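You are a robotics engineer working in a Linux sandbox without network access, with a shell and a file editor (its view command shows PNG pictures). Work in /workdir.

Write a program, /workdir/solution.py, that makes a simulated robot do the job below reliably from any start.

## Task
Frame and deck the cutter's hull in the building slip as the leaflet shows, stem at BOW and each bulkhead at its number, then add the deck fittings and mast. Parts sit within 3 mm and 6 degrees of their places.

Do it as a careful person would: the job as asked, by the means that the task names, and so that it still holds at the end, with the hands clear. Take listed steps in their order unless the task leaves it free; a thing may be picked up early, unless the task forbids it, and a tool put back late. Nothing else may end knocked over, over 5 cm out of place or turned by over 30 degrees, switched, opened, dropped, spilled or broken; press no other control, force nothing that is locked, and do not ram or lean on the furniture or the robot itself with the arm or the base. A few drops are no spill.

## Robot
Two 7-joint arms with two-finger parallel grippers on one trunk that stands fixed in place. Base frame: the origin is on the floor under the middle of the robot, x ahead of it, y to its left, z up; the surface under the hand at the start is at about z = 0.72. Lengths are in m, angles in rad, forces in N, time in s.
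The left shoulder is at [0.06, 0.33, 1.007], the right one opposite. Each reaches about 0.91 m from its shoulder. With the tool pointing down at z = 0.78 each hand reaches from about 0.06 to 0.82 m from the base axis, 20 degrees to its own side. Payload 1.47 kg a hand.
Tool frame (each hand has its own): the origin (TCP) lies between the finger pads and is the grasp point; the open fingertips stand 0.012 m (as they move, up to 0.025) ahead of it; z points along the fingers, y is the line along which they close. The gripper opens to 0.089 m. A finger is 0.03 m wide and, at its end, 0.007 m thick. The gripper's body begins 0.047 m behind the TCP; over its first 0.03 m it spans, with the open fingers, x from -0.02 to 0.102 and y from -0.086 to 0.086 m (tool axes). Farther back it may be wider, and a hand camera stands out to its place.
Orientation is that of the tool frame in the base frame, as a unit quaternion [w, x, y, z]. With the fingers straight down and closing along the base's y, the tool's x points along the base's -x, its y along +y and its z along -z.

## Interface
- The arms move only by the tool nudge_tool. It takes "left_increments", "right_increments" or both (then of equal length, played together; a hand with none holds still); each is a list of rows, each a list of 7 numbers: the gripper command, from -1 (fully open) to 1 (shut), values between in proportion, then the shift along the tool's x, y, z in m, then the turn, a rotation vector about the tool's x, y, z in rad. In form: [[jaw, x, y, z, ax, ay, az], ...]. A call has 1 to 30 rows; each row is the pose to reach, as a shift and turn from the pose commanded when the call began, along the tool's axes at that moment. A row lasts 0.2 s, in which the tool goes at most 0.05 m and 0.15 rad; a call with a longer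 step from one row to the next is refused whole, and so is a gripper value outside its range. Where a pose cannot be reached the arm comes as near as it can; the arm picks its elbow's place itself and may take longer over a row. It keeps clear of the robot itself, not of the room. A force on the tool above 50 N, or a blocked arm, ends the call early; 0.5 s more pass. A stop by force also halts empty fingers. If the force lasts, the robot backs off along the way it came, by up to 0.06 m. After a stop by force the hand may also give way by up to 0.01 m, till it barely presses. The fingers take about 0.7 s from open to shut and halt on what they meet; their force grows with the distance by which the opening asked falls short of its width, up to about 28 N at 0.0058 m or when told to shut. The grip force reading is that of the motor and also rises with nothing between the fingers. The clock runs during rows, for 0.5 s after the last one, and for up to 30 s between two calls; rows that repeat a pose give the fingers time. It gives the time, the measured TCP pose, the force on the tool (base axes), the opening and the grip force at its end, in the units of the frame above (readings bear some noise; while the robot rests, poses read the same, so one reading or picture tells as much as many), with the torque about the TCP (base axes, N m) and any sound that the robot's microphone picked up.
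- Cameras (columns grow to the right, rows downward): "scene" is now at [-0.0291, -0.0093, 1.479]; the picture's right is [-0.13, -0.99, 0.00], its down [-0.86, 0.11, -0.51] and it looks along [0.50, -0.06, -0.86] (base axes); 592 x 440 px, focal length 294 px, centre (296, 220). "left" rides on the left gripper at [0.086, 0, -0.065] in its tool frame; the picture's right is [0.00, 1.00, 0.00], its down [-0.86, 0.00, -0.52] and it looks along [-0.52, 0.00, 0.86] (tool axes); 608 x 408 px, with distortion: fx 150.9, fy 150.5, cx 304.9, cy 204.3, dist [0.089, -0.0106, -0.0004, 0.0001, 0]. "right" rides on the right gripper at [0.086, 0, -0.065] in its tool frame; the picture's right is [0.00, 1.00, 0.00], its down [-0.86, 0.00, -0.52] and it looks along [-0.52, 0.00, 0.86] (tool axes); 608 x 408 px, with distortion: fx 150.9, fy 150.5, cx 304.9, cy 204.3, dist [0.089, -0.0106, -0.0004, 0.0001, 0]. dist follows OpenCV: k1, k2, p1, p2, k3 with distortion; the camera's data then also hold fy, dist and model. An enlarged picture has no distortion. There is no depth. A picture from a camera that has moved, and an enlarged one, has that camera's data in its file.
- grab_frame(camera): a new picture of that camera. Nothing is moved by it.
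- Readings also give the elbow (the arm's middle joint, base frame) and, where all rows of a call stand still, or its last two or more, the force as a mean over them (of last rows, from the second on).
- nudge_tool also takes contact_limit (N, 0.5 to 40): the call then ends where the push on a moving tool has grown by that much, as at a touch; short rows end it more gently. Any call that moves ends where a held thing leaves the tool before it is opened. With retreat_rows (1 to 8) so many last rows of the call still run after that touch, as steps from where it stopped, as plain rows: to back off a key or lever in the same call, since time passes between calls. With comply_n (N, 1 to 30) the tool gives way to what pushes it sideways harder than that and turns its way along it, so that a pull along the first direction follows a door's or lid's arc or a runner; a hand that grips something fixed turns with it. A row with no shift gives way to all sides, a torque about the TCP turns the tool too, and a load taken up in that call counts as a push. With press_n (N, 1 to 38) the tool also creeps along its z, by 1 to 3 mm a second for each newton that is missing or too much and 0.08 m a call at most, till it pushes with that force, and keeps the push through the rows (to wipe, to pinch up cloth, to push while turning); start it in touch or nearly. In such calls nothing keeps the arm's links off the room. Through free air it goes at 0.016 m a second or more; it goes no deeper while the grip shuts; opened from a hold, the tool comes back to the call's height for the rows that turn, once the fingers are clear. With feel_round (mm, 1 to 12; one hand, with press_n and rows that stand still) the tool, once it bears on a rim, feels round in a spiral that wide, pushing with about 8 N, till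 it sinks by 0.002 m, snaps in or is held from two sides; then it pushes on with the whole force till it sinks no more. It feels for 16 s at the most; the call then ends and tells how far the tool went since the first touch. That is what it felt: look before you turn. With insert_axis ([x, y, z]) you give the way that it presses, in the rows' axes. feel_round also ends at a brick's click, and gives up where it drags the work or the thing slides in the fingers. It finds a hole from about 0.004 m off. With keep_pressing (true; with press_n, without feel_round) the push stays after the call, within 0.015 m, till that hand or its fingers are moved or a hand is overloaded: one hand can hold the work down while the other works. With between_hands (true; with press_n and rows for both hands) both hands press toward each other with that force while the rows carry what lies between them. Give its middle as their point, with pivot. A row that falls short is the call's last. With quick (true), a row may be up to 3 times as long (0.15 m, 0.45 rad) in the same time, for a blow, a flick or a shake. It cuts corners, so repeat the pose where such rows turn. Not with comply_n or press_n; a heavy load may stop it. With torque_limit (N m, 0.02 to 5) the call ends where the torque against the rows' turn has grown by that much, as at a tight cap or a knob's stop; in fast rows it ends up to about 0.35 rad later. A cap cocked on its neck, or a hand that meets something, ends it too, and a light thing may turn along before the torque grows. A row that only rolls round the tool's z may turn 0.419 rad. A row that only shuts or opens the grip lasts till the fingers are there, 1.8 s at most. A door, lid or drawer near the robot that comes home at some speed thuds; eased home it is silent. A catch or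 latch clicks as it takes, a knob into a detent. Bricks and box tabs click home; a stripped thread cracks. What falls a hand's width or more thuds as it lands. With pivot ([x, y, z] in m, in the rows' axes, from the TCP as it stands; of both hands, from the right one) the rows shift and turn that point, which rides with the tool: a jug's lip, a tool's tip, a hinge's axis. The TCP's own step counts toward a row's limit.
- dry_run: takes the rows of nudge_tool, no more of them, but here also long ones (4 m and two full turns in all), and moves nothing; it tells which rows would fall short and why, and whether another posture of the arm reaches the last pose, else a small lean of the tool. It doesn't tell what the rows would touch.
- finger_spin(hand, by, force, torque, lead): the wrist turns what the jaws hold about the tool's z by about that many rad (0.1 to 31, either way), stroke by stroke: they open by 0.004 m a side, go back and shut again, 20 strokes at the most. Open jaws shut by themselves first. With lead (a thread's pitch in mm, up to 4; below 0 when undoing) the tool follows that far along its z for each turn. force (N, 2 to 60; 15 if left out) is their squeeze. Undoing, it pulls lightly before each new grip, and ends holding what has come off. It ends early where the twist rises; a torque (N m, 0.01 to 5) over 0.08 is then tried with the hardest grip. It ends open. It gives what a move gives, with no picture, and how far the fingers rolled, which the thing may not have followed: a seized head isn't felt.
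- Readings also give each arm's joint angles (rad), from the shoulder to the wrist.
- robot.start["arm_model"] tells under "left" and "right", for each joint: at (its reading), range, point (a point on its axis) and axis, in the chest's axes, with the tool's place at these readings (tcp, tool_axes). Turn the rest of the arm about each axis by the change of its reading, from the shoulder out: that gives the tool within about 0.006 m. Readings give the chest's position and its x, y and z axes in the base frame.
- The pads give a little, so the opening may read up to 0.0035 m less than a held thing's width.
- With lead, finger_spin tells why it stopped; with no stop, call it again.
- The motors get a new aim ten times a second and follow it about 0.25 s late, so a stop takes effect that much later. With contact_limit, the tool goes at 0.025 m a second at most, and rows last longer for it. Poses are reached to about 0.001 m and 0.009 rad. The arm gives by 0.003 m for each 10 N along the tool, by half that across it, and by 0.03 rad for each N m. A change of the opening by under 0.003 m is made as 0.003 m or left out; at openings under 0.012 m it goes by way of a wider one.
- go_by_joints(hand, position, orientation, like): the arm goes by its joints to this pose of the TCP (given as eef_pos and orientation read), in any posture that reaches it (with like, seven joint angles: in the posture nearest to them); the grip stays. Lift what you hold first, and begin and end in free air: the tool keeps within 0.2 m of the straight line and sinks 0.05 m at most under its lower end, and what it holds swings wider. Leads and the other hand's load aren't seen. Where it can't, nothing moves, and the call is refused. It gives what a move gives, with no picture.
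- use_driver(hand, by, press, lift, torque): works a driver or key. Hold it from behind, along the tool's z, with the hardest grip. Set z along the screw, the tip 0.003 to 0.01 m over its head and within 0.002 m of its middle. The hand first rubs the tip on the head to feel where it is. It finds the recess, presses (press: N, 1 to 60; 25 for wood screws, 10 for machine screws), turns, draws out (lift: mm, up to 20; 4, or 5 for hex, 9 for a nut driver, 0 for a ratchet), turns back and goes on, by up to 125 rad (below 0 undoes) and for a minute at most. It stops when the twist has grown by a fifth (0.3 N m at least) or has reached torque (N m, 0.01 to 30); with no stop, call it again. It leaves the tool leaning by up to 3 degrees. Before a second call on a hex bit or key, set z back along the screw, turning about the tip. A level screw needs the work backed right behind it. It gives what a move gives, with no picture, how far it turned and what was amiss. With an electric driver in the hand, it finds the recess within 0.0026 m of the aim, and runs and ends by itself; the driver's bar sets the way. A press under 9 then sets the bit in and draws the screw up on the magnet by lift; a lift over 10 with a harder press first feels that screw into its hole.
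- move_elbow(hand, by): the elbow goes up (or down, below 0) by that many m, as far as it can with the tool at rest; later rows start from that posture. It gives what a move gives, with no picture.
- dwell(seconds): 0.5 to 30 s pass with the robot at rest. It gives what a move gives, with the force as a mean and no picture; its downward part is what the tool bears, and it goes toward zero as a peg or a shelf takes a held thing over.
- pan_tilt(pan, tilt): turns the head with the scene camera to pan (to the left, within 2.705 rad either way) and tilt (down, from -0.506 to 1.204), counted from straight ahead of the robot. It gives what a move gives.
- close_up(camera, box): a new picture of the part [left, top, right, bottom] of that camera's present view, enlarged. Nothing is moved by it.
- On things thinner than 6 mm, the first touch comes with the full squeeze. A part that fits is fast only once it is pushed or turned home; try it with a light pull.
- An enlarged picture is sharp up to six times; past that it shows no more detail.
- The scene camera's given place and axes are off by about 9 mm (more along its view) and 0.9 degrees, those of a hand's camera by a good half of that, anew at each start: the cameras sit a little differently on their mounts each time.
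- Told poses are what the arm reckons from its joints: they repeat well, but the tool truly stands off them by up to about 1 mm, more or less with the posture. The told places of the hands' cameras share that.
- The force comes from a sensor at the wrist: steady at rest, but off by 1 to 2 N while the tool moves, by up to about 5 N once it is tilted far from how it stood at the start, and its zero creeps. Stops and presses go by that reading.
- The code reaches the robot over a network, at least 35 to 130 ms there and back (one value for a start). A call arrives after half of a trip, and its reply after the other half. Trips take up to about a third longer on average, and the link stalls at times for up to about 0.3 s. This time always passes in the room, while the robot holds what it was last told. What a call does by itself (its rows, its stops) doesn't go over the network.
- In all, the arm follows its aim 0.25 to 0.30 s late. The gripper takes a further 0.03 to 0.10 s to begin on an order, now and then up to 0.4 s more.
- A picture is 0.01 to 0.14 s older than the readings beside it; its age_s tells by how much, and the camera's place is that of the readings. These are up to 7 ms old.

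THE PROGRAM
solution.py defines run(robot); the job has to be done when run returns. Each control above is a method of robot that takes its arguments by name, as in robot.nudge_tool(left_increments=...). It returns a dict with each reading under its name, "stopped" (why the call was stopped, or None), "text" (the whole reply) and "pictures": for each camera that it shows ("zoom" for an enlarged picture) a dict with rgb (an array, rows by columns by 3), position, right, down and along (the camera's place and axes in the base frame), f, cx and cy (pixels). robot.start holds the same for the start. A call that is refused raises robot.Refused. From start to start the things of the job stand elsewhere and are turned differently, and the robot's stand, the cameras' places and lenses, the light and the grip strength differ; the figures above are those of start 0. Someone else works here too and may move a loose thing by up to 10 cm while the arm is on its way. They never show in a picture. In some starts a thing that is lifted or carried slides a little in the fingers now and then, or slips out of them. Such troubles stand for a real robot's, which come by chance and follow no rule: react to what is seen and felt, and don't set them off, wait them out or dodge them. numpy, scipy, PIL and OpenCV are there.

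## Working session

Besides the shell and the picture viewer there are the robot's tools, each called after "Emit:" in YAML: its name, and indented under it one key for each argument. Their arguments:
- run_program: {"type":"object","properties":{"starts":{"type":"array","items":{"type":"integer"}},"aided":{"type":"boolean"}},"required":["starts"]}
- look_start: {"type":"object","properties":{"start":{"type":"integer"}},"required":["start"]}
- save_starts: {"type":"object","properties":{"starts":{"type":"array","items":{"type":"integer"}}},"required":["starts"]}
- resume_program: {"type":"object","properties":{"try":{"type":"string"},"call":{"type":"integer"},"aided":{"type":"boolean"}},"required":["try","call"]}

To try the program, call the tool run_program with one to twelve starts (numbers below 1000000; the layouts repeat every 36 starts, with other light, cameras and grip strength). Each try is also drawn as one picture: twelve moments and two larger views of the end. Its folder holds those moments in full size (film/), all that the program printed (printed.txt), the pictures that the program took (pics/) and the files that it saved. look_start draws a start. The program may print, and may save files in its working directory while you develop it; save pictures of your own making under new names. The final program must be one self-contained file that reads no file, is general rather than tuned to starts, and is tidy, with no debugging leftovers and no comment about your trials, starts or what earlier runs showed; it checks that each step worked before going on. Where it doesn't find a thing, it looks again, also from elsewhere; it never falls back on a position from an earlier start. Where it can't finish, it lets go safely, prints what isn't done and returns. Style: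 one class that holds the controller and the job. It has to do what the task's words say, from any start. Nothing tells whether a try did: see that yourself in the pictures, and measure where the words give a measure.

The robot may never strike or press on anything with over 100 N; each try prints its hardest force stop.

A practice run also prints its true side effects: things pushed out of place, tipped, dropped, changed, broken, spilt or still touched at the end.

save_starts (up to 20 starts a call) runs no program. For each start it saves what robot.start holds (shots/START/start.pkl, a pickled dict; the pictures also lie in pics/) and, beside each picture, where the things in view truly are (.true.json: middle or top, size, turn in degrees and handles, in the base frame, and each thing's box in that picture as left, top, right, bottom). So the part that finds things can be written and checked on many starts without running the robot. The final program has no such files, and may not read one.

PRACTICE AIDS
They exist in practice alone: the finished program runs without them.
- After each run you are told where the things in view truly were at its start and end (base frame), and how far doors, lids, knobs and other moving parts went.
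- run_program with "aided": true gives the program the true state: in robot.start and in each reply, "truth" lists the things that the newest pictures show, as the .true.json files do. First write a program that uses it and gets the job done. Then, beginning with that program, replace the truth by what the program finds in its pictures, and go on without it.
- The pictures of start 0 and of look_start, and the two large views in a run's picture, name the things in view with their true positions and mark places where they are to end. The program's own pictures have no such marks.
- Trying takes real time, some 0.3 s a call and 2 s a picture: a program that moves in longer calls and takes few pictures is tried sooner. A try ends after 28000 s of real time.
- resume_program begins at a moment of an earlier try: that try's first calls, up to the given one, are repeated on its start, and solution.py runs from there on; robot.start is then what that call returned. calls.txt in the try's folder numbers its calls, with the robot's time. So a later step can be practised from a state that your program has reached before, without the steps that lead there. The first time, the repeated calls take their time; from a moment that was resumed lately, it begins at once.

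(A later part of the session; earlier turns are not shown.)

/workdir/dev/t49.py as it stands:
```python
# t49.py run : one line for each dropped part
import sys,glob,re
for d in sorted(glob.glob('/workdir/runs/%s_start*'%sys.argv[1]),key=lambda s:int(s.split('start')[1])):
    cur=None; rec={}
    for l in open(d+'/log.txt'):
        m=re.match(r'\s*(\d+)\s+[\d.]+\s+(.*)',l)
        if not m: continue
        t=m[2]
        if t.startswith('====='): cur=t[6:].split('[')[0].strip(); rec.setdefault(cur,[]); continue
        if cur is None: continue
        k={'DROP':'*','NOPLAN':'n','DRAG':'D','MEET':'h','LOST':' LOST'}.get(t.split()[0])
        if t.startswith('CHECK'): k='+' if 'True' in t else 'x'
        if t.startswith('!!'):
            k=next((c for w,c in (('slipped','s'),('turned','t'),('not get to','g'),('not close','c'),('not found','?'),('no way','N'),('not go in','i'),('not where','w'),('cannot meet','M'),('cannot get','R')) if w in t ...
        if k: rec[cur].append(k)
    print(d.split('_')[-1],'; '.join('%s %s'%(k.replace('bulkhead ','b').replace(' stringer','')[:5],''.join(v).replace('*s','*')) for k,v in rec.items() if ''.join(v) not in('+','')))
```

Emit:
run_program:
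  starts: [3,5,8,9,12,15,17,23,26,29,32,35]
  aided: true

```text
start 3: the program ran to its end; ended at 2744 s after 1498 calls; force stops 0; side effects: none; picture: runs/032_start3/film.png
truly, at the start (base frame, m): false keel middle [0.648, -0.055, 0.77], turned -90.0 degrees; bulkhead middle [0.488, 0.295, 0.756], turned 0.0 degrees; bulkhead middle [0.624, 0.295, 0.756], turned 0.0 degrees; bulkhead middle [0.386, 0.295, 0.756], turned 0.0 degrees; bulkhead middle [0.556, 0.295, 0.756], turned 0.0 degrees; bulkhead middle [0.658, 0.295, 0.756], turned 0.0 degrees; bulkhead middle [0.454, 0.295, 0.756], turned 0.0 degrees; bulkhead middle [0.59, 0.295, 0.756], turned 0.0 degrees; bulkhead middle [0.42, 0.295, 0.756], turned 0.0 degrees; bulkhead middle [0.522, 0.295, 0.756], turned 0.0 degrees; transom middle [0.615, 0.193, 0.756], turned -90.0 degrees; deck stringer middle [0.458, 0.018, 0.742], turned -90.0 degrees; deck stringer middle [0.42, 0.018, 0.742], turned -90.0 degrees; aft deck middle [0.407, -0.253, 0.743], turned -90.0 degrees; fore deck middle [0.562, -0.412, 0.743], turned 0.0 degrees; skylight middle [0.381, -0.122, 0.74], turned -14.0 degrees
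truly, at the end (base frame, m): false keel middle [0.55, -0.055, 0.786], turned -90.0 degrees; bulkhead middle [0.55, -0.203, 0.788], turned -90.0 degrees; bulkhead middle [0.55, -0.165, 0.788], turned -90.0 degrees; bulkhead middle [0.55, -0.127, 0.788], turned -90.0 degrees; bulkhead middle [0.55, -0.089, 0.788], turned -90.0 degrees; bulkhead middle [0.55, -0.05, 0.788], turned -90.0 degrees; bulkhead middle [0.55, -0.012, 0.788], turned -90.0 degrees; bulkhead middle [0.55, 0.026, 0.788], turned -90.0 degrees; bulkhead middle [0.55, 0.063, 0.788], turned -90.0 degrees; bulkhead middle [0.55, 0.101, 0.788], turned -90.0 degrees; transom middle [0.55, 0.127, 0.788], turned -90.0 degrees; deck stringer middle [0.57, -0.05, 0.81], turned -90.0 degrees; deck stringer middle [0.53, -0.049, 0.81], turned -90.0 degrees; aft deck middle [0.55, 0.06, 0.817], turned -90.0 degrees; fore deck middle [0.55, -0.125, 0.817], turned -90.0 degrees; skylight middle [0.55, 0.078, 0.826], turned 90.0 degrees
drops 6 lost []
done 20 calls 1498 time 2743.5 cpu 587

start 5: the program ran to its end; ended at 3345 s after 1702 calls; force stops 0; side effects: none; picture: runs/032_start5/film.png
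truly, at the start (base frame, m): false keel middle [0.548, -0.255, 0.77], turned -90.0 degrees; bulkhead middle [0.388, 0.095, 0.756], turned 0.0 degrees; bulkhead middle [0.524, 0.095, 0.756], turned 0.0 degrees; bulkhead middle [0.286, 0.095, 0.756], turned 0.0 degrees; bulkhead middle [0.456, 0.095, 0.756], turned 0.0 degrees; bulkhead middle [0.558, 0.095, 0.756], turned 0.0 degrees; bulkhead middle [0.354, 0.095, 0.756], turned 0.0 degrees; bulkhead middle [0.49, 0.095, 0.756], turned 0.0 degrees; bulkhead middle [0.32, 0.095, 0.756], turned 0.0 degrees; bulkhead middle [0.422, 0.095, 0.756], turned 0.0 degrees; transom middle [0.515, -0.007, 0.756], turned -90.0 degrees; deck stringer middle [0.358, -0.182, 0.742], turned -90.0 degrees; deck stringer middle [0.32, -0.182, 0.742], turned -90.0 degrees; aft deck middle [0.307, -0.453, 0.743], turned -90.0 degrees; fore deck middle [0.462, -0.612, 0.743], turned 0.0 degrees; skylight middle [0.229, -0.12, 0.736], turned -102.0 degrees
truly, at the end (base frame, m): false keel middle [0.45, -0.255, 0.786], turned -90.0 degrees; bulkhead middle [0.45, -0.402, 0.788], turned -90.0 degrees; bulkhead middle [0.45, -0.363, 0.788], turned -90.0 degrees; bulkhead middle [0.45, -0.325, 0.788], turned -90.0 degrees; bulkhead middle [0.45, -0.288, 0.788], turned -90.0 degrees; bulkhead middle [0.45, -0.249, 0.788], turned -90.0 degrees; bulkhead middle [0.45, -0.212, 0.788], turned -90.0 degrees; bulkhead middle [0.45, -0.174, 0.788], turned -90.0 degrees; bulkhead middle [0.45, -0.135, 0.788], turned -90.0 degrees; bulkhead middle [0.45, -0.097, 0.788], turned -90.0 degrees; transom middle [0.45, -0.072, 0.788], turned -90.0 degrees; deck stringer middle [0.43, -0.249, 0.81], turned -90.0 degrees; deck stringer middle [0.47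, -0.249, 0.81], turned -90.0 degrees; aft deck middle [0.45, -0.14, 0.817], turned -90.0 degrees; fore deck middle [0.45, -0.324, 0.817], turned -90.0 degrees; skylight middle [0.45, -0.122, 0.826], turned 90.0 degrees
drops 7 lost []
done 20 calls 1702 time 3345.1 cpu 787

start 8: the program ran to its end; ended at 3148 s after 1610 calls; force stops 0; side effects: none; picture: runs/032_start8/film.png
truly, at the start (base frame, m): false keel middle [0.598, -0.155, 0.77], turned -90.0 degrees; bulkhead middle [0.438, 0.195, 0.756], turned 0.0 degrees; bulkhead middle [0.574, 0.195, 0.756], turned 0.0 degrees; bulkhead middle [0.336, 0.195, 0.756], turned 0.0 degrees; bulkhead middle [0.506, 0.195, 0.756], turned 0.0 degrees; bulkhead middle [0.608, 0.195, 0.756], turned 0.0 degrees; bulkhead middle [0.404, 0.195, 0.756], turned 0.0 degrees; bulkhead middle [0.54, 0.195, 0.756], turned 0.0 degrees; bulkhead middle [0.37, 0.195, 0.756], turned 0.0 degrees; bulkhead middle [0.472, 0.195, 0.756], turned 0.0 degrees; transom middle [0.565, 0.093, 0.756], turned -90.0 degrees; deck stringer middle [0.408, -0.082, 0.742], turned -90.0 degrees; deck stringer middle [0.37, -0.082, 0.742], turned -90.0 degrees; aft deck middle [0.357, -0.353, 0.743], turned -90.0 degrees; fore deck middle [0.512, -0.512, 0.743], turned 0.0 degrees; skylight middle [0.278, 0.132, 0.736], turned -22.0 degrees
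truly, at the end (base frame, m): false keel middle [0.5, -0.155, 0.786], turned -90.0 degrees; bulkhead middle [0.5, -0.303, 0.788], turned -90.0 degrees; bulkhead middle [0.5, -0.265, 0.788], turned -90.0 degrees; bulkhead middle [0.5, -0.227, 0.788], turned -90.0 degrees; bulkhead middle [0.5, -0.188, 0.788], turned -90.0 degrees; bulkhead middle [0.5, -0.15, 0.788], turned -90.0 degrees; bulkhead middle [0.5, -0.112, 0.788], turned -90.0 degrees; bulkhead middle [0.5, -0.075, 0.788], turned -90.0 degrees; bulkhead middle [0.5, -0.036, 0.788], turned -90.0 degrees; bulkhead middle [0.5, 0.002, 0.788], turned -90.0 degrees; transom middle [0.5, 0.028, 0.788], turned -91.0 degrees; deck stringer middle [0.48, -0.15, 0.81], turned -90.0 degrees; deck stringer middle [0.52, -0.149, 0.81], turned -90.0 degrees; aft deck middle [0.5, -0.041, 0.817], turned -90.0 degrees; fore deck middle [0.5, -0.224, 0.817], turned -90.0 degrees; skylight middle [0.5, -0.022, 0.826], turned -90.0 degrees
drops 6 lost []
done 20 calls 1610 time 3148.1 cpu 764

start 9: the program ran to its end; ended at 4233 s after 2048 calls; force stops 0; side effects: none; picture: runs/032_start9/film.png
truly, at the start (base frame, m): false keel middle [0.548, -0.055, 0.77], turned -90.0 degrees; bulkhead middle [0.388, 0.295, 0.756], turned 0.0 degrees; bulkhead middle [0.524, 0.295, 0.756], turned 0.0 degrees; bulkhead middle [0.286, 0.295, 0.756], turned 0.0 degrees; bulkhead middle [0.456, 0.295, 0.756], turned 0.0 degrees; bulkhead middle [0.558, 0.295, 0.756], turned 0.0 degrees; bulkhead middle [0.354, 0.295, 0.756], turned 0.0 degrees; bulkhead middle [0.49, 0.295, 0.756], turned 0.0 degrees; bulkhead middle [0.32, 0.295, 0.756], turned 0.0 degrees; bulkhead middle [0.422, 0.295, 0.756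], turned 0.0 degrees; transom middle [0.515, 0.193, 0.756], turned -90.0 degrees; deck stringer middle [0.358, 0.018, 0.742], turned -90.0 degrees; deck stringer middle [0.32, 0.018, 0.742], turned -90.0 degrees; aft deck middle [0.307, -0.253, 0.743], turned -90.0 degrees; fore deck middle [0.462, -0.412, 0.743], turned 0.0 degrees; skylight middle [0.266, 0.024, 0.74], turned 98.0 degrees
truly, at the end (base frame, m): false keel middle [0.45, -0.055, 0.786], turned -90.0 degrees; bulkhead middle [0.45, -0.202, 0.788], turned -90.0 degrees; bulkhead middle [0.45, -0.164, 0.788], turned -90.0 degrees; bulkhead middle [0.45, -0.127, 0.788], turned -90.0 degrees; bulkhead middle [0.45, -0.088, 0.788], turned -90.0 degrees; bulkhead middle [0.45, -0.051, 0.788], turned -90.0 degrees; bulkhead middle [0.45, -0.012, 0.788], turned -90.0 degrees; bulkhead middle [0.45, 0.025, 0.788], turned -90.0 degrees; bulkhead middle [0.45, 0.063, 0.788], turned -90.0 degrees; bulkhead middle [0.45, 0.101, 0.788], turned -90.0 degrees; transom middle [0.45, 0.127, 0.788], turned -90.0 degrees; deck stringer middle [0.43, -0.051, 0.81], turned -90.0 degrees; deck stringer middle [0.47, -0.049, 0.81], turned -90.0 degrees; aft deck middle [0.449, 0.059, 0.817], turned -90.0 degrees; fore deck middle [0.45, -0.125, 0.817], turned -90.0 degrees; skylight middle [0.449, 0.078, 0.826], turned 90.0 degrees
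drops 9 lost []
done 20 calls 2048 time 4233.0 cpu 995

start 12: the program ran to its end; ended at 2395 s after 1297 calls; force stops 0; side effects: none; picture: runs/032_start12/film.png
truly, at the start (base frame, m): false keel middle [0.598, -0.105, 0.77], turned -90.0 degrees; bulkhead middle [0.438, 0.245, 0.756], turned 0.0 degrees; bulkhead middle [0.574, 0.245, 0.756], turned 0.0 degrees; bulkhead middle [0.336, 0.245, 0.756], turned 0.0 degrees; bulkhead middle [0.506, 0.245, 0.756], turned 0.0 degrees; bulkhead middle [0.608, 0.245, 0.756], turned 0.0 degrees; bulkhead middle [0.404, 0.245, 0.756], turned 0.0 degrees; bulkhead middle [0.54, 0.245, 0.756], turned 0.0 degrees; bulkhead middle [0.37, 0.245, 0.756], turned 0.0 degrees; bulkhead middle [0.472, 0.245, 0.756], turned 0.0 degrees; transom middle [0.565, 0.143, 0.756], turned -90.0 degrees; deck stringer middle [0.408, -0.032, 0.742], turned -90.0 degrees; deck stringer middle [0.37, -0.032, 0.742], turned -90.0 degrees; aft deck middle [0.357, -0.303, 0.743], turned -90.0 degrees; fore deck middle [0.512, -0.462, 0.743], turned 0.0 degrees; skylight middle [0.293, -0.059, 0.74], turned 105.0 degrees
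truly, at the end (base frame, m): false keel middle [0.5, -0.105, 0.786], turned -90.0 degrees; bulkhead middle [0.5, -0.252, 0.788], turned -90.0 degrees; bulkhead middle [0.5, -0.214, 0.788], turned -90.0 degrees; bulkhead middle [0.5, -0.176, 0.788], turned -90.0 degrees; bulkhead middle [0.5, -0.138, 0.788], turned -90.0 degrees; bulkhead middle [0.5, -0.1, 0.788], turned -90.0 degrees; bulkhead middle [0.5, -0.062, 0.788], turned -90.0 degrees; bulkhead middle [0.5, -0.024, 0.788], turned -90.0 degrees; bulkhead middle [0.5, 0.014, 0.788], turned -90.0 degrees; bulkhead middle [0.5, 0.052, 0.788], turned -90.0 degrees; transom middle [0.5, 0.078, 0.788], turned -91.0 degrees; deck stringer middle [0.48, -0.099, 0.81], turned -90.0 degrees; deck stringer middle [0.521, -0.1, 0.81], turned -90.0 degrees; aft deck middle [0.5, 0.01, 0.817], turned -90.0 degrees; fore deck middle [0.501, -0.174, 0.817], turned -90.0 degrees; skylight middle [0.5, 0.028, 0.826], turned 90.0 degrees
drops 4 lost []
done 20 calls 1297 time 2395.1 cpu 526

start 15: the program ran to its end; ended at 3532 s after 1853 calls; force stops 0; side effects: none; picture: runs/032_start15/film.png
truly, at the start (base frame, m): false keel middle [0.748, -0.155, 0.77], turned -90.0 degrees; bulkhead middle [0.588, 0.195, 0.756], turned 0.0 degrees; bulkhead middle [0.724, 0.195, 0.756], turned 0.0 degrees; bulkhead middle [0.486, 0.195, 0.756], turned 0.0 degrees; bulkhead middle [0.656, 0.195, 0.756], turned 0.0 degrees; bulkhead middle [0.758, 0.195, 0.756], turned 0.0 degrees; bulkhead middle [0.554, 0.195, 0.756], turned 0.0 degrees; bulkhead middle [0.69, 0.195, 0.756], turned 0.0 degrees; bulkhead middle [0.52, 0.195, 0.756], turned 0.0 degrees; bulkhead middle [0.622, 0.195, 0.756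], turned 0.0 degrees; transom middle [0.715, 0.093, 0.756], turned -90.0 degrees; deck stringer middle [0.558, -0.082, 0.742], turned -90.0 degrees; deck stringer middle [0.52, -0.082, 0.742], turned -90.0 degrees; aft deck middle [0.507, -0.353, 0.743], turned -90.0 degrees; fore deck middle [0.662, -0.512, 0.743], turned 0.0 degrees; skylight middle [0.467, 0.091, 0.74], turned -105.0 degrees
truly, at the end (base frame, m): false keel middle [0.65, -0.155, 0.786], turned -90.0 degrees; bulkhead middle [0.65, -0.302, 0.788], turned -90.0 degrees; bulkhead middle [0.65, -0.264, 0.788], turned -90.0 degrees; bulkhead middle [0.65, -0.226, 0.788], turned 90.0 degrees; bulkhead middle [0.65, -0.188, 0.788], turned -90.0 degrees; bulkhead middle [0.65, -0.15, 0.788], turned -90.0 degrees; bulkhead middle [0.65, -0.112, 0.788], turned -90.0 degrees; bulkhead middle [0.65, -0.074, 0.788], turned -92.0 degrees; bulkhead middle [0.65, -0.036, 0.788], turned -90.0 degrees; bulkhead middle [0.65, 0.002, 0.788], turned -90.0 degrees; transom middle [0.65, 0.028, 0.788], turned -90.0 degrees; deck stringer middle [0.63, -0.15, 0.81], turned -90.0 degrees; deck stringer middle [0.67, -0.149, 0.81], turned -90.0 degrees; aft deck middle [0.65, -0.04, 0.817], turned -90.0 degrees; fore deck middle [0.651, -0.225, 0.817], turned -90.0 degrees; skylight middle [0.65, -0.022, 0.826], turned -90.0 degrees
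drops 7 lost []
done 20 calls 1853 time 3531.7 cpu 790

start 17: the program ran to its end; ended at 3226 s after 1634 calls; force stops 0; side effects: none; picture: runs/032_start17/film.png
truly, at the start (base frame, m): false keel middle [0.548, -0.055, 0.77], turned -90.0 degrees; bulkhead middle [0.388, 0.295, 0.756], turned 0.0 degrees; bulkhead middle [0.524, 0.295, 0.756], turned 0.0 degrees; bulkhead middle [0.286, 0.295, 0.756], turned 0.0 degrees; bulkhead middle [0.456, 0.295, 0.756], turned 0.0 degrees; bulkhead middle [0.558, 0.295, 0.756], turned 0.0 degrees; bulkhead middle [0.354, 0.295, 0.756], turned 0.0 degrees; bulkhead middle [0.49, 0.295, 0.756], turned 0.0 degrees; bulkhead middle [0.32, 0.295, 0.756], turned 0.0 degrees; bulkhead middle [0.422, 0.295, 0.756], turned 0.0 degrees; transom middle [0.515, 0.193, 0.756], turned -90.0 degrees; deck stringer middle [0.358, 0.018, 0.742], turned -90.0 degrees; deck stringer middle [0.32, 0.018, 0.742], turned -90.0 degrees; aft deck middle [0.307, -0.253, 0.743], turned -90.0 degrees; fore deck middle [0.462, -0.412, 0.743], turned 0.0 degrees; skylight middle [0.247, 0.22, 0.74], turned 70.0 degrees
truly, at the end (base frame, m): false keel middle [0.45, -0.055, 0.786], turned -90.0 degrees; bulkhead middle [0.45, -0.201, 0.788], turned -90.0 degrees; bulkhead middle [0.45, -0.164, 0.788], turned -90.0 degrees; bulkhead middle [0.45, -0.125, 0.788], turned -90.0 degrees; bulkhead middle [0.45, -0.088, 0.788], turned -90.0 degrees; bulkhead middle [0.45, -0.049, 0.788], turned -90.0 degrees; bulkhead middle [0.45, -0.011, 0.788], turned -90.0 degrees; bulkhead middle [0.45, 0.026, 0.788], turned -90.0 degrees; bulkhead middle [0.45, 0.064, 0.788], turned -90.0 degrees; bulkhead middle [0.45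, 0.103, 0.788], turned -90.0 degrees; transom middle [0.45, 0.129, 0.788], turned 90.0 degrees; deck stringer middle [0.43, -0.048, 0.81], turned -90.0 degrees; deck stringer middle [0.469, -0.049, 0.81], turned -90.0 degrees; aft deck middle [0.45, 0.06, 0.817], turned -90.0 degrees; fore deck middle [0.45, -0.124, 0.817], turned -90.0 degrees; skylight middle [0.45, 0.079, 0.826], turned -90.0 degrees
drops 6 lost []
done 20 calls 1634 time 3225.7 cpu 684

start 23: the program ran to its end; ended at 3105 s after 1646 calls; force stops 0; side effects: none; picture: runs/032_start23/film.png
truly, at the start (base frame, m): false keel middle [0.698, -0.105, 0.77], turned -90.0 degrees; bulkhead middle [0.538, 0.245, 0.756], turned 0.0 degrees; bulkhead middle [0.674, 0.245, 0.756], turned 0.0 degrees; bulkhead middle [0.436, 0.245, 0.756], turned 0.0 degrees; bulkhead middle [0.606, 0.245, 0.756], turned 0.0 degrees; bulkhead middle [0.708, 0.245, 0.756], turned 0.0 degrees; bulkhead middle [0.504, 0.245, 0.756], turned 0.0 degrees; bulkhead middle [0.64, 0.245, 0.756], turned 0.0 degrees; bulkhead middle [0.47, 0.245, 0.756], turned 0.0 degrees; bulkhead middle [0.572, 0.245, 0.756], turned 0.0 degrees; transom middle [0.665, 0.143, 0.756], turned -90.0 degrees; deck stringer middle [0.508, -0.032, 0.742], turned -90.0 degrees; deck stringer middle [0.47, -0.032, 0.742], turned -90.0 degrees; aft deck middle [0.457, -0.303, 0.743], turned -90.0 degrees; fore deck middle [0.612, -0.462, 0.743], turned 0.0 degrees; skylight middle [0.415, -0.089, 0.74], turned -70.0 degrees
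truly, at the end (base frame, m): false keel middle [0.6, -0.105, 0.786], turned -90.0 degrees; bulkhead middle [0.6, -0.252, 0.788], turned -90.0 degrees; bulkhead middle [0.6, -0.214, 0.788], turned -90.0 degrees; bulkhead middle [0.6, -0.176, 0.788], turned 90.0 degrees; bulkhead middle [0.6, -0.138, 0.788], turned -90.0 degrees; bulkhead middle [0.6, -0.1, 0.788], turned -90.0 degrees; bulkhead middle [0.6, -0.062, 0.788], turned -90.0 degrees; bulkhead middle [0.6, -0.024, 0.788], turned -90.0 degrees; bulkhead middle [0.6, 0.014, 0.788], turned -90.0 degrees; bulkhead middle [0.6, 0.052, 0.788], turned -90.0 degrees; transom middle [0.6, 0.078, 0.788], turned -90.0 degrees; deck stringer middle [0.58, -0.1, 0.81], turned -90.0 degrees; deck stringer middle [0.62, -0.099, 0.81], turned -90.0 degrees; aft deck middle [0.6, 0.01, 0.817], turned -90.0 degrees; fore deck middle [0.6, -0.174, 0.817], turned -90.0 degrees; skylight middle [0.6, 0.028, 0.826], turned -90.0 degrees
drops 8 lost []
done 20 calls 1646 time 3105.2 cpu 687

start 26: the program ran to its end; ended at 2904 s after 1506 calls; force stops 0; side effects: none; picture: runs/032_start26/film.png
truly, at the start (base frame, m): false keel middle [0.598, -0.105, 0.77], turned -90.0 degrees; bulkhead middle [0.438, 0.245, 0.756], turned 0.0 degrees; bulkhead middle [0.574, 0.245, 0.756], turned 0.0 degrees; bulkhead middle [0.336, 0.245, 0.756], turned 0.0 degrees; bulkhead middle [0.506, 0.245, 0.756], turned 0.0 degrees; bulkhead middle [0.608, 0.245, 0.756], turned 0.0 degrees; bulkhead middle [0.404, 0.245, 0.756], turned 0.0 degrees; bulkhead middle [0.54, 0.245, 0.756], turned 0.0 degrees; bulkhead middle [0.37, 0.245, 0.756], turned 0.0 degrees; bulkhead middle [0.472, 0.245, 0.756],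 turned 0.0 degrees; transom middle [0.565, 0.143, 0.756], turned -90.0 degrees; deck stringer middle [0.408, -0.032, 0.742], turned -90.0 degrees; deck stringer middle [0.37, -0.032, 0.742], turned -90.0 degrees; aft deck middle [0.357, -0.303, 0.743], turned -90.0 degrees; fore deck middle [0.512, -0.462, 0.743], turned 0.0 degrees; skylight middle [0.307, 0.074, 0.74], turned 83.0 degrees
truly, at the end (base frame, m): false keel middle [0.5, -0.104, 0.786], turned -90.0 degrees; bulkhead middle [0.5, -0.251, 0.788], turned -90.0 degrees; bulkhead middle [0.5, -0.213, 0.788], turned -90.0 degrees; bulkhead middle [0.5, -0.176, 0.788], turned -90.0 degrees; bulkhead middle [0.5, -0.137, 0.788], turned -90.0 degrees; bulkhead middle [0.5, -0.1, 0.788], turned -90.0 degrees; bulkhead middle [0.5, -0.061, 0.788], turned -90.0 degrees; bulkhead middle [0.5, -0.023, 0.788], turned -90.0 degrees; bulkhead middle [0.5, 0.015, 0.788], turned -90.0 degrees; bulkhead middle [0.5, 0.053, 0.788], turned -90.0 degrees; transom middle [0.5, 0.079, 0.788], turned -90.0 degrees; deck stringer middle [0.48, -0.099, 0.81], turned -90.0 degrees; deck stringer middle [0.52, -0.099, 0.81], turned -90.0 degrees; aft deck middle [0.499, 0.01, 0.817], turned -90.0 degrees; fore deck middle [0.5, -0.173, 0.817], turned -90.0 degrees; skylight middle [0.499, 0.028, 0.826], turned 90.0 degrees
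drops 7 lost []
done 20 calls 1506 time 2903.5 cpu 770

start 29: the program ran to its end; ended at 3276 s after 1697 calls; force stops 0; side effects: none; picture: runs/032_start29/film.png
truly, at the start (base frame, m): false keel middle [0.598, -0.255, 0.77], turned -90.0 degrees; bulkhead middle [0.438, 0.095, 0.756], turned 0.0 degrees; bulkhead middle [0.574, 0.095, 0.756], turned 0.0 degrees; bulkhead middle [0.336, 0.095, 0.756], turned 0.0 degrees; bulkhead middle [0.506, 0.095, 0.756], turned 0.0 degrees; bulkhead middle [0.608, 0.095, 0.756], turned 0.0 degrees; bulkhead middle [0.404, 0.095, 0.756], turned 0.0 degrees; bulkhead middle [0.54, 0.095, 0.756], turned 0.0 degrees; bulkhead middle [0.37, 0.095, 0.756], turned 0.0 degrees; bulkhead middle [0.472, 0.095, 0.756], turned 0.0 degrees; transom middle [0.565, -0.007, 0.756], turned -90.0 degrees; deck stringer middle [0.408, -0.182, 0.742], turned -90.0 degrees; deck stringer middle [0.37, -0.182, 0.742], turned -90.0 degrees; aft deck middle [0.357, -0.453, 0.743], turned -90.0 degrees; fore deck middle [0.512, -0.612, 0.743], turned 0.0 degrees; skylight middle [0.333, -0.066, 0.74], turned 21.0 degrees
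truly, at the end (base frame, m): false keel middle [0.5, -0.255, 0.786], turned -90.0 degrees; bulkhead middle [0.5, -0.402, 0.788], turned -90.0 degrees; bulkhead middle [0.5, -0.364, 0.788], turned -90.0 degrees; bulkhead middle [0.5, -0.326, 0.788], turned -90.0 degrees; bulkhead middle [0.5, -0.288, 0.788], turned -90.0 degrees; bulkhead middle [0.5, -0.25, 0.788], turned -90.0 degrees; bulkhead middle [0.5, -0.212, 0.788], turned -90.0 degrees; bulkhead middle [0.5, -0.174, 0.788], turned -90.0 degrees; bulkhead middle [0.5, -0.136, 0.788], turned -90.0 degrees; bulkhead middle [0.5, -0.098, 0.788], turned -90.0 degrees; transom middle [0.5, -0.072, 0.788], turned -90.0 degrees; deck stringer middle [0.48, -0.25, 0.81], turned -90.0 degrees; deck stringer middle [0.52, -0.25, 0.81], turned -90.0 degrees; aft deck middle [0.5, -0.141, 0.817], turned -90.0 degrees; fore deck middle [0.5, -0.324, 0.817], turned -90.0 degrees; skylight middle [0.5, -0.122, 0.826], turned 90.0 degrees
drops 6 lost []
done 20 calls 1697 time 3276.3 cpu 820

start 32: the program ran to its end; ended at 2186 s after 1114 calls; force stops 0; side effects: none; picture: runs/032_start32/film.png
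truly, at the start (base frame, m): false keel middle [0.598, -0.105, 0.77], turned -90.0 degrees; bulkhead middle [0.438, 0.245, 0.756], turned 0.0 degrees; bulkhead middle [0.574, 0.245, 0.756], turned 0.0 degrees; bulkhead middle [0.336, 0.245, 0.756], turned 0.0 degrees; bulkhead middle [0.506, 0.245, 0.756], turned 0.0 degrees; bulkhead middle [0.608, 0.245, 0.756], turned 0.0 degrees; bulkhead middle [0.404, 0.245, 0.756], turned 0.0 degrees; bulkhead middle [0.54, 0.245, 0.756], turned 0.0 degrees; bulkhead middle [0.37, 0.245, 0.756], turned 0.0 degrees; bulkhead middle [0.472, 0.245, 0.756], turned 0.0 degrees; transom middle [0.565, 0.143, 0.756], turned -90.0 degrees; deck stringer middle [0.408, -0.032, 0.742], turned -90.0 degrees; deck stringer middle [0.37, -0.032, 0.742], turned -90.0 degrees; aft deck middle [0.357, -0.303, 0.743], turned -90.0 degrees; fore deck middle [0.512, -0.462, 0.743], turned 0.0 degrees; skylight middle [0.298, 0.0, 0.74], turned -23.0 degrees
truly, at the end (base frame, m): false keel middle [0.5, -0.104, 0.786], turned -90.0 degrees; bulkhead middle [0.501, -0.252, 0.788], turned -90.0 degrees; bulkhead middle [0.5, -0.213, 0.788], turned -90.0 degrees; bulkhead middle [0.415, -0.101, 0.737], turned 80.0 degrees; bulkhead middle [0.5, -0.137, 0.788], turned -90.0 degrees; bulkhead middle [0.5, -0.099, 0.788], turned -90.0 degrees; bulkhead middle [0.5, -0.061, 0.788], turned -90.0 degrees; bulkhead middle [0.501, -0.024, 0.788], turned -90.0 degrees; bulkhead middle [0.501, 0.015, 0.788], turned -90.0 degrees; bulkhead middle [0.501, 0.053, 0.788], turned -90.0 degrees; transom middle [0.5, 0.079, 0.788], turned -90.0 degrees; deck stringer middle [0.222, 0.017, 0.049], turned -121.0 degrees; deck stringer middle [0.521, -0.099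, 0.81], turned -90.0 degrees; aft deck middle [0.357, -0.303, 0.743], turned -90.0 degrees; fore deck middle [0.512, -0.462, 0.743], turned 0.0 degrees; skylight middle [0.297, 0.0, 0.74], turned -25.0 degrees
 did not close on the starboard stringer. Setback: the starboard stringer slipped from the fingers. tion.py", line 1441, in look_round
    self.travel(hand, roomy(within_reach(hand, pointing_down(spot, azimuth)), self.cloud()))
    ~~~~~~~~~~~^^^^^^^^^^^^^^^^^^^^^^^^^^^^^^^^^^^^^^^^^^^^^^^^^^^^^^^^^^^^^^^^^^^^^^^^^^^^^
  File "solution.py", line 1363, in travel
    path = [*line(hand, ends[0], over[0]), *line(hand, *over), *line(hand, over[1], goal, step=0.015)]
                                 ^^^^
UnboundLocalError: cannot access local variable 'over' where it is not associated with a value

done 11 calls 1114 time 2186.1 cpu 554

start 35: the program ran to its end; ended at 3830 s after 1958 calls; force stops 0; side effects: none; picture: runs/032_start35/film.png
truly, at the start (base frame, m): false keel middle [0.548, -0.055, 0.77], turned -90.0 degrees; bulkhead middle [0.388, 0.295, 0.756], turned 0.0 degrees; bulkhead middle [0.524, 0.295, 0.756], turned 0.0 degrees; bulkhead middle [0.286, 0.295, 0.756], turned 0.0 degrees; bulkhead middle [0.456, 0.295, 0.756], turned 0.0 degrees; bulkhead middle [0.558, 0.295, 0.756], turned 0.0 degrees; bulkhead middle [0.354, 0.295, 0.756], turned 0.0 degrees; bulkhead middle [0.49, 0.295, 0.756], turned 0.0 degrees; bulkhead middle [0.32, 0.295, 0.756], turned 0.0 degrees; bulkhead middle [0.422, 0.295, 0.756], turned 0.0 degrees; transom middle [0.515, 0.193, 0.756], turned -90.0 degrees; deck stringer middle [0.358, 0.018, 0.742], turned -90.0 degrees; deck stringer middle [0.32, 0.018, 0.742], turned -90.0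 degrees; aft deck middle [0.307, -0.253, 0.743], turned -90.0 degrees; fore deck middle [0.462, -0.412, 0.743], turned 0.0 degrees; skylight middle [0.229, 0.148, 0.735], turned -91.0 degrees
truly, at the end (base frame, m): false keel middle [0.451, -0.055, 0.786], turned -90.0 degrees; bulkhead middle [0.45, -0.202, 0.788], turned -90.0 degrees; bulkhead middle [0.45, -0.164, 0.788], turned -90.0 degrees; bulkhead middle [0.451, -0.126, 0.788], turned -90.0 degrees; bulkhead middle [0.451, -0.089, 0.788], turned -90.0 degrees; bulkhead middle [0.451, -0.051, 0.788], turned -90.0 degrees; bulkhead middle [0.451, -0.013, 0.788], turned -90.0 degrees; bulkhead middle [0.451, 0.026, 0.788], turned -90.0 degrees; bulkhead middle [0.451, 0.063, 0.788], turned -90.0 degrees; bulkhead middle [0.452, 0.101, 0.788], turned -90.0 degrees; transom middle [0.452, 0.127, 0.788], turned -91.0 degrees; deck stringer middle [0.431, -0.05, 0.81], turned -90.0 degrees; deck stringer middle [0.471, -0.049, 0.81], turned -90.0 degrees; aft deck middle [0.451, 0.06, 0.817], turned -90.0 degrees; fore deck middle [0.451, -0.125, 0.817], turned -90.0 degrees; skylight middle [0.451, 0.078, 0.826], turned -91.0 degrees
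drops 9 lost []
done 20 calls 1958 time 3829.7 cpu 967
```

```bash
cd /workdir; python3 dev/t49.py 032 | cut -c1-200; grep -h REFUSED runs/032_start*/log.txt | cut -c1-200 | sort | uniq -c | sort -rn | head; grep -c SHORT runs/032_start*/log.txt | tr '\n' ' '; echo; grep -E "=====|DROP|PLAN|found|!!|LOST|DRAG|missed|BOARD|CHECK" runs/032_start32/log.txt | awk '/===== bulkhead 3/{f=1} /===== bulkhead 4/{f=0} /===== port/{f=1} f' | cut -c1-170
```

```text
start3 keel x+; b3 *h+; b4 *+; b5 *+; b8 *+; port *+; windl h+; compa *h+
start5 b1 *+; b2 *+; b6 *h+; b7 *ch+; b8 *+; windl *+; mast *nDnD+
start8 keel *sh+; b4 s+; b6 *+; b7 s+; b8 s+; port *+; aft d *+; grati *+; skyli *+
start9 b2 *sh+; b3 *+; b4 *h+; b5 *gch+; b7 sh+; starb *+; aft d ts+; fore  sts+; windl c*+; grati *+; skyli t*+; mast *h+
start12 b3 *+; b7 *s+; windl *+; compa *+
start15 b2 hx+; b3 *cch+; b5 h+; b6 *+; b7 *+; b9 *h+; aft d *+; fore  *+; windl hh+; grati ss+; skyli *+
start17 b3 *h+; b9 *h+; trans *h+; starb *+; windl *+; skyli *h+
start23 keel *hx+; b1 *+; b3 *h+; b9 *h+; trans *h+; port *s+; fore  *+; skyli *+
start26 b2 *h+; b3 *h+; b7 *h+; b9 *+; aft d *+; fore  *+; skyli *+
start29 keel *+; b6 *+; b7 *+; b8 *+; trans *whgh+; compa *+
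start32 keel x+; b3 *csccc LOST; b9 *+; starb c*!
start35 b2 *ch+; b4 *h+; b5 *+; b6 *nDh+; b7 *h+; port *x+; starb *+; grati *+; mast *+
runs/032_start12/log.txt:0 runs/032_start15/log.txt:2 runs/032_start17/log.txt:22 runs/032_start23/log.txt:0 runs/032_start26/log.txt:0 runs/032_start29/log.txt:0 runs/032_start3/log.txt:0 runs/032_start32/log.txt:0 runs/032_start35/log.txt:1 runs/032_start5/log.txt:0 runs/032_start8/log.txt:0 runs/032_start9/log.txt:0 
 326  698.7 ===== bulkhead 3 [ 0.7  0.9  0.5  1.  -0.4  1.3  1.1] [-0.5 -0.5  0.1  2.3  0.1  1.3 -0.5]
 332  708.9 PLAN bulkhead 3 right [-0.00 -31.00 4.63 | 127.28 127.28 0.00] leans 0 0 cpu 1.3
 349  740.0 DROP bulkhead 3 12/17 [53.82 -9.21 171.88 | 0.00 0.00 6.58]
 350  741.2 !! Setback: the bulkhead 3 slipped from the fingers.
 350  741.2 ===== bulkhead 3 [-0.3 -0.5 -0.1  2.3 -0.1  1.3 -0.3] [-1.3  0.3  1.8  2.2 -0.3  1.   0.6]
 361  756.0 BOARD [-0.12 1.39 0.00 | 0.00 0.00 -0.24]  v76 cpu 4
 379  800.1 found bulkhead 3 [406.14 -86.50 753.02 | 91.02 28.81 -137.02]
 386  824.5 PLAN bulkhead 3 right [-23.90 -11.94 -17.73 | 20.10 107.13 28.70] left [-0.00 -26.00 4.63 | 127.28 127.28 0.00] leans 4 0 cpu 2.5
 396  846.0    missed want 63.0 got 52.2 F [ 0.3 -0.6  1.2]
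 398  849.9 !! Setback: the fingers did not close on the bulkhead 3.
 398  849.9 ===== bulkhead 3 [-0.3 -0.5 -0.1  2.3 -0.1  1.3 -0.3] [ 0.2  0.2  0.4  2.2 -0.1  0.8  0.8]
 408  863.3 BOARD [0.00 0.00 0.00 | 0.00 0.00 0.00]  v87 cpu 2
 429  904.9 found bulkhead 3 [406.58 -90.37 752.77 | 89.56 32.80 -134.74]
 433  928.5 PLAN bulkhead 3 left [-22.19 -31.21 -19.17 | 38.46 107.47 82.47] right [-0.00 31.00 4.63 | 127.28 127.28 0.00] leans 29 0 cpu 3.2
 449  954.5 !! Setback: the bulkhead 3 slipped from the fingers.
 449  954.5 ===== bulkhead 3 [-0.1  0.6  0.8  2.4 -0.5  0.   0.3] [-0.6 -0.5  0.2  2.3  0.1  1.3 -0.5]
 463  978.4 BOARD [0.00 0.00 0.00 | 0.00 0.00 0.00]  v98 cpu 2
 481 1020.6 found bulkhead 3 [404.40 -92.12 752.65 | 97.53 14.39 -143.12]
 487 1044.7 PLAN bulkhead 3 right [-22.70 -11.72 -18.11 | 20.10 107.13 28.70] left [-0.00 -26.00 10.63 | 127.28 127.28 0.00] leans 7 0 cpu 3.3
 497 1067.5    missed want 63.0 got 56.3 F [ 0.2 -0.3  1.8]
 499 1071.3 !! Setback: the fingers did not close on the bulkhead 3.
 499 1071.3 ===== bulkhead 3 [-0.4 -0.5 -0.   2.3 -0.   1.3 -0.4] [ 0.2  0.2  0.4  2.2 -0.2  0.8  1.1]
 510 1085.5 BOARD [0.00 0.00 0.00 | 0.00 0.00 0.00]  v109 cpu 2
 529 1127.9 found bulkhead 3 [403.36 -99.21 752.34 | 95.49 19.50 -139.98]
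 534 1151.8 PLAN bulkhead 3 left [-26.69 -34.85 -18.20 | 38.46 107.47 82.47] right [-0.00 26.00 4.63 | 127.28 127.28 0.00] leans 34 0 cpu 2.7
 548 1178.0    missed want 40.6 got 33.9 F [ 0.1 -0.2  1.1]
 550 1183.3 !! Setback: the fingers did not close on the bulkhead 3.
 550 1183.3 ===== bulkhead 3 [-0.6  0.7  1.2  2.3 -0.5  0.3 -0. ] [-0.6 -0.5  0.2  2.3  0.1  1.3 -0.5]
 564 1206.8 BOARD [0.00 0.00 0.00 | 0.00 0.00 0.00]  v120 cpu 2
 586 1251.6 found bulkhead 3 [400.93 -101.00 752.62 | 100.87 0.96 -147.97]
 593 1282.4 PLAN bulkhead 3 left [-26.97 -34.52 -11.51 | 30.02 103.52 42.88] right [-0.00 34.27 4.20 | 119.27 119.27 -15.70] leans 16 15 cpu 2.6
 604 1304.8    missed want 30.0 got 33.3 F [-0.2 -0.3  0.1]
 606 1308.8 !! Setback: the fingers did not close on the bulkhead 3.
 606 1308.8 LOST bulkhead 3
 980 1936.8 ===== port stringer [-0.3  0.4  0.9  1.9 -0.4  0.9  0.8] [-0.4 -0.5 -0.   2.4 -0.   1.3 -0.4]
 982 1936.8 PLAN port stringer left [19.50 0.00 18.69 | 180.00 0.00 0.00] leans 3 0 cpu 1.7
1023 2004.8 CHECK port stringer True [0.00 0.00 0.00 | 0.00 0.00 0.00]
1023 2004.8 ===== starboard stringer [ 0.2  0.9  1.   1.1 -0.7  1.5 -0.5] [-0.4 -0.5 -0.   2.3 -0.   1.3 -0.4]
1025 2004.8 PLAN starboard stringer left [-132.50 0.00 18.69 | 180.00 0.00 0.00] leans 3 0 cpu 4.1
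1035 2028.0    missed want 6.0 got 0.0 F [-0.4 -0.3  0.3]
1037 2032.6 !! Setback: the fingers did not close on the starboard stringer.
1037 2032.6 ===== starboard stringer [-1.3 -0.   1.9  2.5  0.   0.7 -1. ] [-0.4 -0.5 -0.   2.3 -0.   1.3 -0.4]
1051 2056.4 BOARD [0.00 0.00 0.00 | 0.00 0.00 0.00]  v211 cpu 3
1070 2100.2 found starboard stringer [395.49 -41.05 732.68 | -67.78 68.26 -70.21]
1075 2121.1 PLAN starboard stringer right [-56.50 -24.07 -5.00 | -0.00 -127.28 -127.28] left [19.50 0.00 18.69 | 180.00 0.00 0.00] leans 2 0 cpu 1.3
1090 2149.9 DROP starboard stringer 12/54 [-69.39 -159.92 200.26 | -84.16 60.76 -33.81]
1091 2151.1 !! Setback: the starboard stringer slipped from the fingers.
1091 2151.1 ===== starboard stringer [-0.4 -0.5 -0.   2.3 -0.   1.3 -0.4] [-0.5 -0.5  1.1  2.2  0.7  1.  -0.3]
1105 2168.7 BOARD [0.00 0.00 0.00 | 0.00 0.00 0.00]  v222 cpu 3
1114 2186.1 !! tion.py", line 1441, in look_round
```

```bash
cd /workdir; tail -22 runs/032_start32/log.txt | cut -c1-220 | head -8; grep -E "SHORT|reset|=====" runs/032_start17/log.txt | grep -B2 -A2 SHORT | cut -c1-250 | head -24; grep -h -B1 SHORT runs/032_start{15,35}/log.txt | cut -c1-230; grep -h " reset " runs/032_start*/log.txt | awk '{print $NF}' | sort -n | awk '{a[NR]=$1} END{print NR, a[1], a[int(NR/2)], a[NR]}'; grep -hE "DRAG|NOPLAN|found mast|creep" runs/032_start5/log.txt | grep -A7 -m2 NOPLAN | cut -c1-160
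```

```text
1070 2100.2    fit starboard stringer v[215, 216, 217] d [-0.05 0.10 -0.00 | -0.73 0.02 -0.04] sh 0.89/0.83 n 421 sd 0.21 0.20 0.06 1.06 0.04 0.12
1070 2100.2 found starboard stringer [395.49 -41.05 732.68 | -67.78 68.26 -70.21]
1070 2100.2 REVIEW unsure []
1075 2121.1 PLAN starboard stringer right [-56.50 -24.07 -5.00 | -0.00 -127.28 -127.28] left [19.50 0.00 18.69 | 180.00 0.00 0.00] leans 2 0 cpu 1.3
1082 2133.9    fit starboard stringer v[218, 219] d [0.66 0.17 -0.08 | -3.29 -0.12 -0.12] sh 0.89/0.89 n 136 sd 0.08 0.20 0.09 0.64 0.05 0.10
1086 2141.7    creep left 0.73 F [0.8 0.8 0.4] w 18.9
1087 2142.9    seized starboard stringer right w 10.1 F [0.8 0.5 1.6]
1088 2144.9    creep left 0.66 F [ 0.7  0.8 -0.1] w 10.1
1293 2514.9    reset right [ 0.7 -0.9 -0.8  2.3 -0.6  1.5  0.2] [-0.4 -0.5 -0.   2.3 -0.   1.3 -0.4] 2.2s
1309 2542.3 ===== skylight [0.1 0.8 0.5 1.3 0.  1.8 0.6] [-0.4 -0.5 -0.   2.3 -0.   1.3 -0.4]
1355 2673.0    SHORT left [-3.20 7.97 0.36 | 0.02 0.16 -7.89] [642.67 -46.44 984.46 | 113.74 -139.51 0.00] [0.489, 1.044, 0.389, 0.419, -0.335, 1.703, -0.991] []
1357 2675.3    SHORT left [32.84 -60.07 72.10 | 0.00 0.00 -0.00] [576.70 -3.72 1060.00 | 123.00 -131.27 0.18] [0.489, 1.04, 0.387, 0.414, -0.332, 1.712, -0.993] []
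1358 2677.0    reset left [ 0.5  1.   0.4  0.4 -0.3  1.7 -1. ] [ 0.6  0.6  0.   1.  -0.   1.6 -1.2] 1.7s
1360 2680.7    SHORT left [-4.86 12.81 -13.24 | 0.14 -0.18 -0.17] [642.67 -46.44 984.46 | 113.74 -139.51 0.00] [0.565, 0.997, 0.042, 0.44, -0.038, 1.703, -1.189] []
1362 2683.1    SHORT left [21.79 -54.21 59.17 | 0.00 -0.00 0.00] [580.71 -6.53 1060.00 | -113.81 139.16 -0.00] [0.565, 0.995, 0.042, 0.433, -0.038, 1.714, -1.189] []
1363 2686.0    reset left [ 0.6  1.   0.   0.4 -0.   1.7 -1.2] [-0.4 -0.5 -0.   2.3 -0.   1.4 -0.4] 2.9s
1365 2692.8    SHORT left [-5.09 13.67 -13.14 | -0.02 -0.16 -0.17] [642.67 -46.44 984.46 | 113.74 -139.51 0.00] [0.499, 1.018, 0.34, 0.417, -0.295, 1.728, -1.133] []
1373 2704.3    SHORT left [-0.30 -0.89 0.46 | 0.11 0.40 33.48] [642.67 -46.44 964.46 | 171.24 55.46 -0.00] [0.559, 1.087, 0.087, 0.375, -0.084, 1.677, 0.632] []
1375 2706.6    SHORT left [55.32 40.12 92.18 | 0.00 0.00 0.00] [583.10 -7.92 1060.00 | -179.73 -3.77 -0.54] [0.559, 1.086, 0.087, 0.368, -0.084, 1.686, 0.634] []
1376 2708.3    reset left [ 0.6  1.1  0.1  0.4 -0.1  1.7  0.6] [ 0.6  0.6 -0.   1.   0.   1.6  1.2] 1.7s
1408 2802.0    SHORT right [17.85 33.99 0.67 | 0.07 -0.15 -30.81] [679.25 -29.54 1034.77 | 167.55 -65.78 0.00] [0.262, 0.995, 0.716, 0.405, -0.602, 1.824, 0.744] []
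1410 2804.5    SHORT right [31.35 -21.46 17.77 | 0.05 0.46 0.11] [632.48 -82.47 1060.00 | -178.89 18.90 0.18] [0.267, 0.976, 0.668, 0.408, -0.56, 1.824, 0.738] []
1411 2806.1    reset right [ 0.3  1.   0.7  0.4 -0.6  1.8  0.7] [ 0.4  0.6  0.   1.  -0.   1.6  1.2] 1.6s
1413 2809.0    SHORT right [-13.36 34.18 -24.83 | 0.04 0.11 -0.16] [679.25 -29.54 1034.77 | 167.55 -65.78 0.00] [0.449, 0.89, 0.012, 0.445, -0.01, 1.806, 1.201] []
1415 2811.4    SHORT right [10.94 -27.79 -1.36 | 0.15 0.07 0.00] [619.21 -58.60 1060.00 | 167.64 -65.54 0.18] [0.449, 0.887, 0.012, 0.445, -0.01, 1.806, 1.201] []
1416 2814.3    reset right [ 0.4  0.9  0.   0.4 -0.   1.8  1.2] [-0.4 -0.5 -0.   2.3 -0.   1.4 -0.4] 2.9s
1418 2819.6    SHORT right [4.09 42.40 -24.33 | 0.08 0.21 -5.53] [679.25 -29.54 1034.77 | 167.55 -65.78 0.00] [0.305, 0.846, 0.377, 0.552, -0.286, 1.768, 1.155] []
1421 2825.4    SHORT right [-18.54 -0.38 -14.13 | 0.05 -0.22 0.23] [679.25 -29.54 1004.77 | 175.43 40.31 -0.00] [0.374, 1.033, 0.464, 0.333, -0.405, 1.808, 0.077] []
1423 2827.9    SHORT right [48.84 -0.04 33.31 | -0.21 0.42 -0.22] [617.43 -59.15 1060.00 | 175.51 39.96 -0.36] [0.36, 0.979, 0.428, 0.414, -0.363, 1.777, 0.079] []
1424 2829.5    reset right [ 0.4  1.   0.4  0.4 -0.4  1.8  0.1] [ 0.4  0.6  0.   1.  -0.   1.6  0. ] 1.6s
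1426 2833.2    SHORT right [-14.69 0.16 -10.43 | -0.27 0.17 0.12] [679.25 -29.54 1004.77 | 175.43 40.31 -0.00] [0.45, 0.995, 0.014, 0.393, -0.016, 1.752, 0.003] []
1428 2835.6    SHORT right [48.80 -0.81 40.94 | 0.53 0.24 0.00] [621.11 -57.92 1060.00 | 175.25 40.08 0.36] [0.449, 0.988, 0.016, 0.391, -0.01, 1.756, 0.003] []
  59  103.6 calibrated left [-0.48 -3.36 0.47 | 0.34 0.23 -0.11] [650.76 -141.12 744.98 | 0.00 0.00 -89.96]
  61  110.9    SHORT left [-16.84 64.34 4.70 | 12.93 23.68 -57.98] [588.84 -13.86 1029.00 | 180.00 0.00 0.00] [0.979, 1.063, -0.735, 0.38, 0.183, 1.836, 1.641] []
  63  113.1    SHORT left [-20.80 48.28 27.62 | 0.15 -0.04 0.03] [532.90 -47.03 1060.00 | -143.09 -80.99 -33.07] [0.981, 1.059, -0.737, 0.38, 0.182, 1.84, 1.641] []
--
 924 1977.5    creep left 3.18 F [0.8 0.4 0.1] w 0.0
 927 1984.1    SHORT left [-0.50 -0.36 27.00 | -0.00 0.11 0.46] [382.20 224.30 784.20 | 179.89 0.36 0.00] [-0.096, 0.059, 0.4, 2.724, -0.065, 0.361, 0.36] []
151 1.6s 2.9s 7.1s
1524 2952.2 NOPLAN mast [65.88 1.33 202.57 | 159.39 82.32 -1.82]
1529 2976.1    creep left 1.83 F [0.1 0.  0.4] w 0.0
1532 2982.2 DRAG mast [-28.  -8.   0.] lean 1 cpu 2
1562 3043.1 found mast [435.74 -307.93 949.34 | -10.27 175.23 0.40]
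1562 3043.1 NOPLAN mast [66.33 -11.01 204.68 | -132.35 117.46 5.17]
1567 3067.3    creep left 0.63 F [-0.2  0.7  0.2] w 0.0
1570 3073.4 DRAG mast [30.  -0.2  0. ] lean 0 cpu 2
1652 3253.2 found mast [450.72 -305.80 766.56 | 0.28 4.75 -15.87]
1663 3279.2    creep left 0.93 F [ 0.1  0.2 -0.2] w 25.0
1665 3282.9    creep left 0.10 F [ 0.3  0.  -0.5] w 9.0
1681 3309.5    creep left 0.54 F [ 0.4 -0.3 -0.3] w 9.0
```

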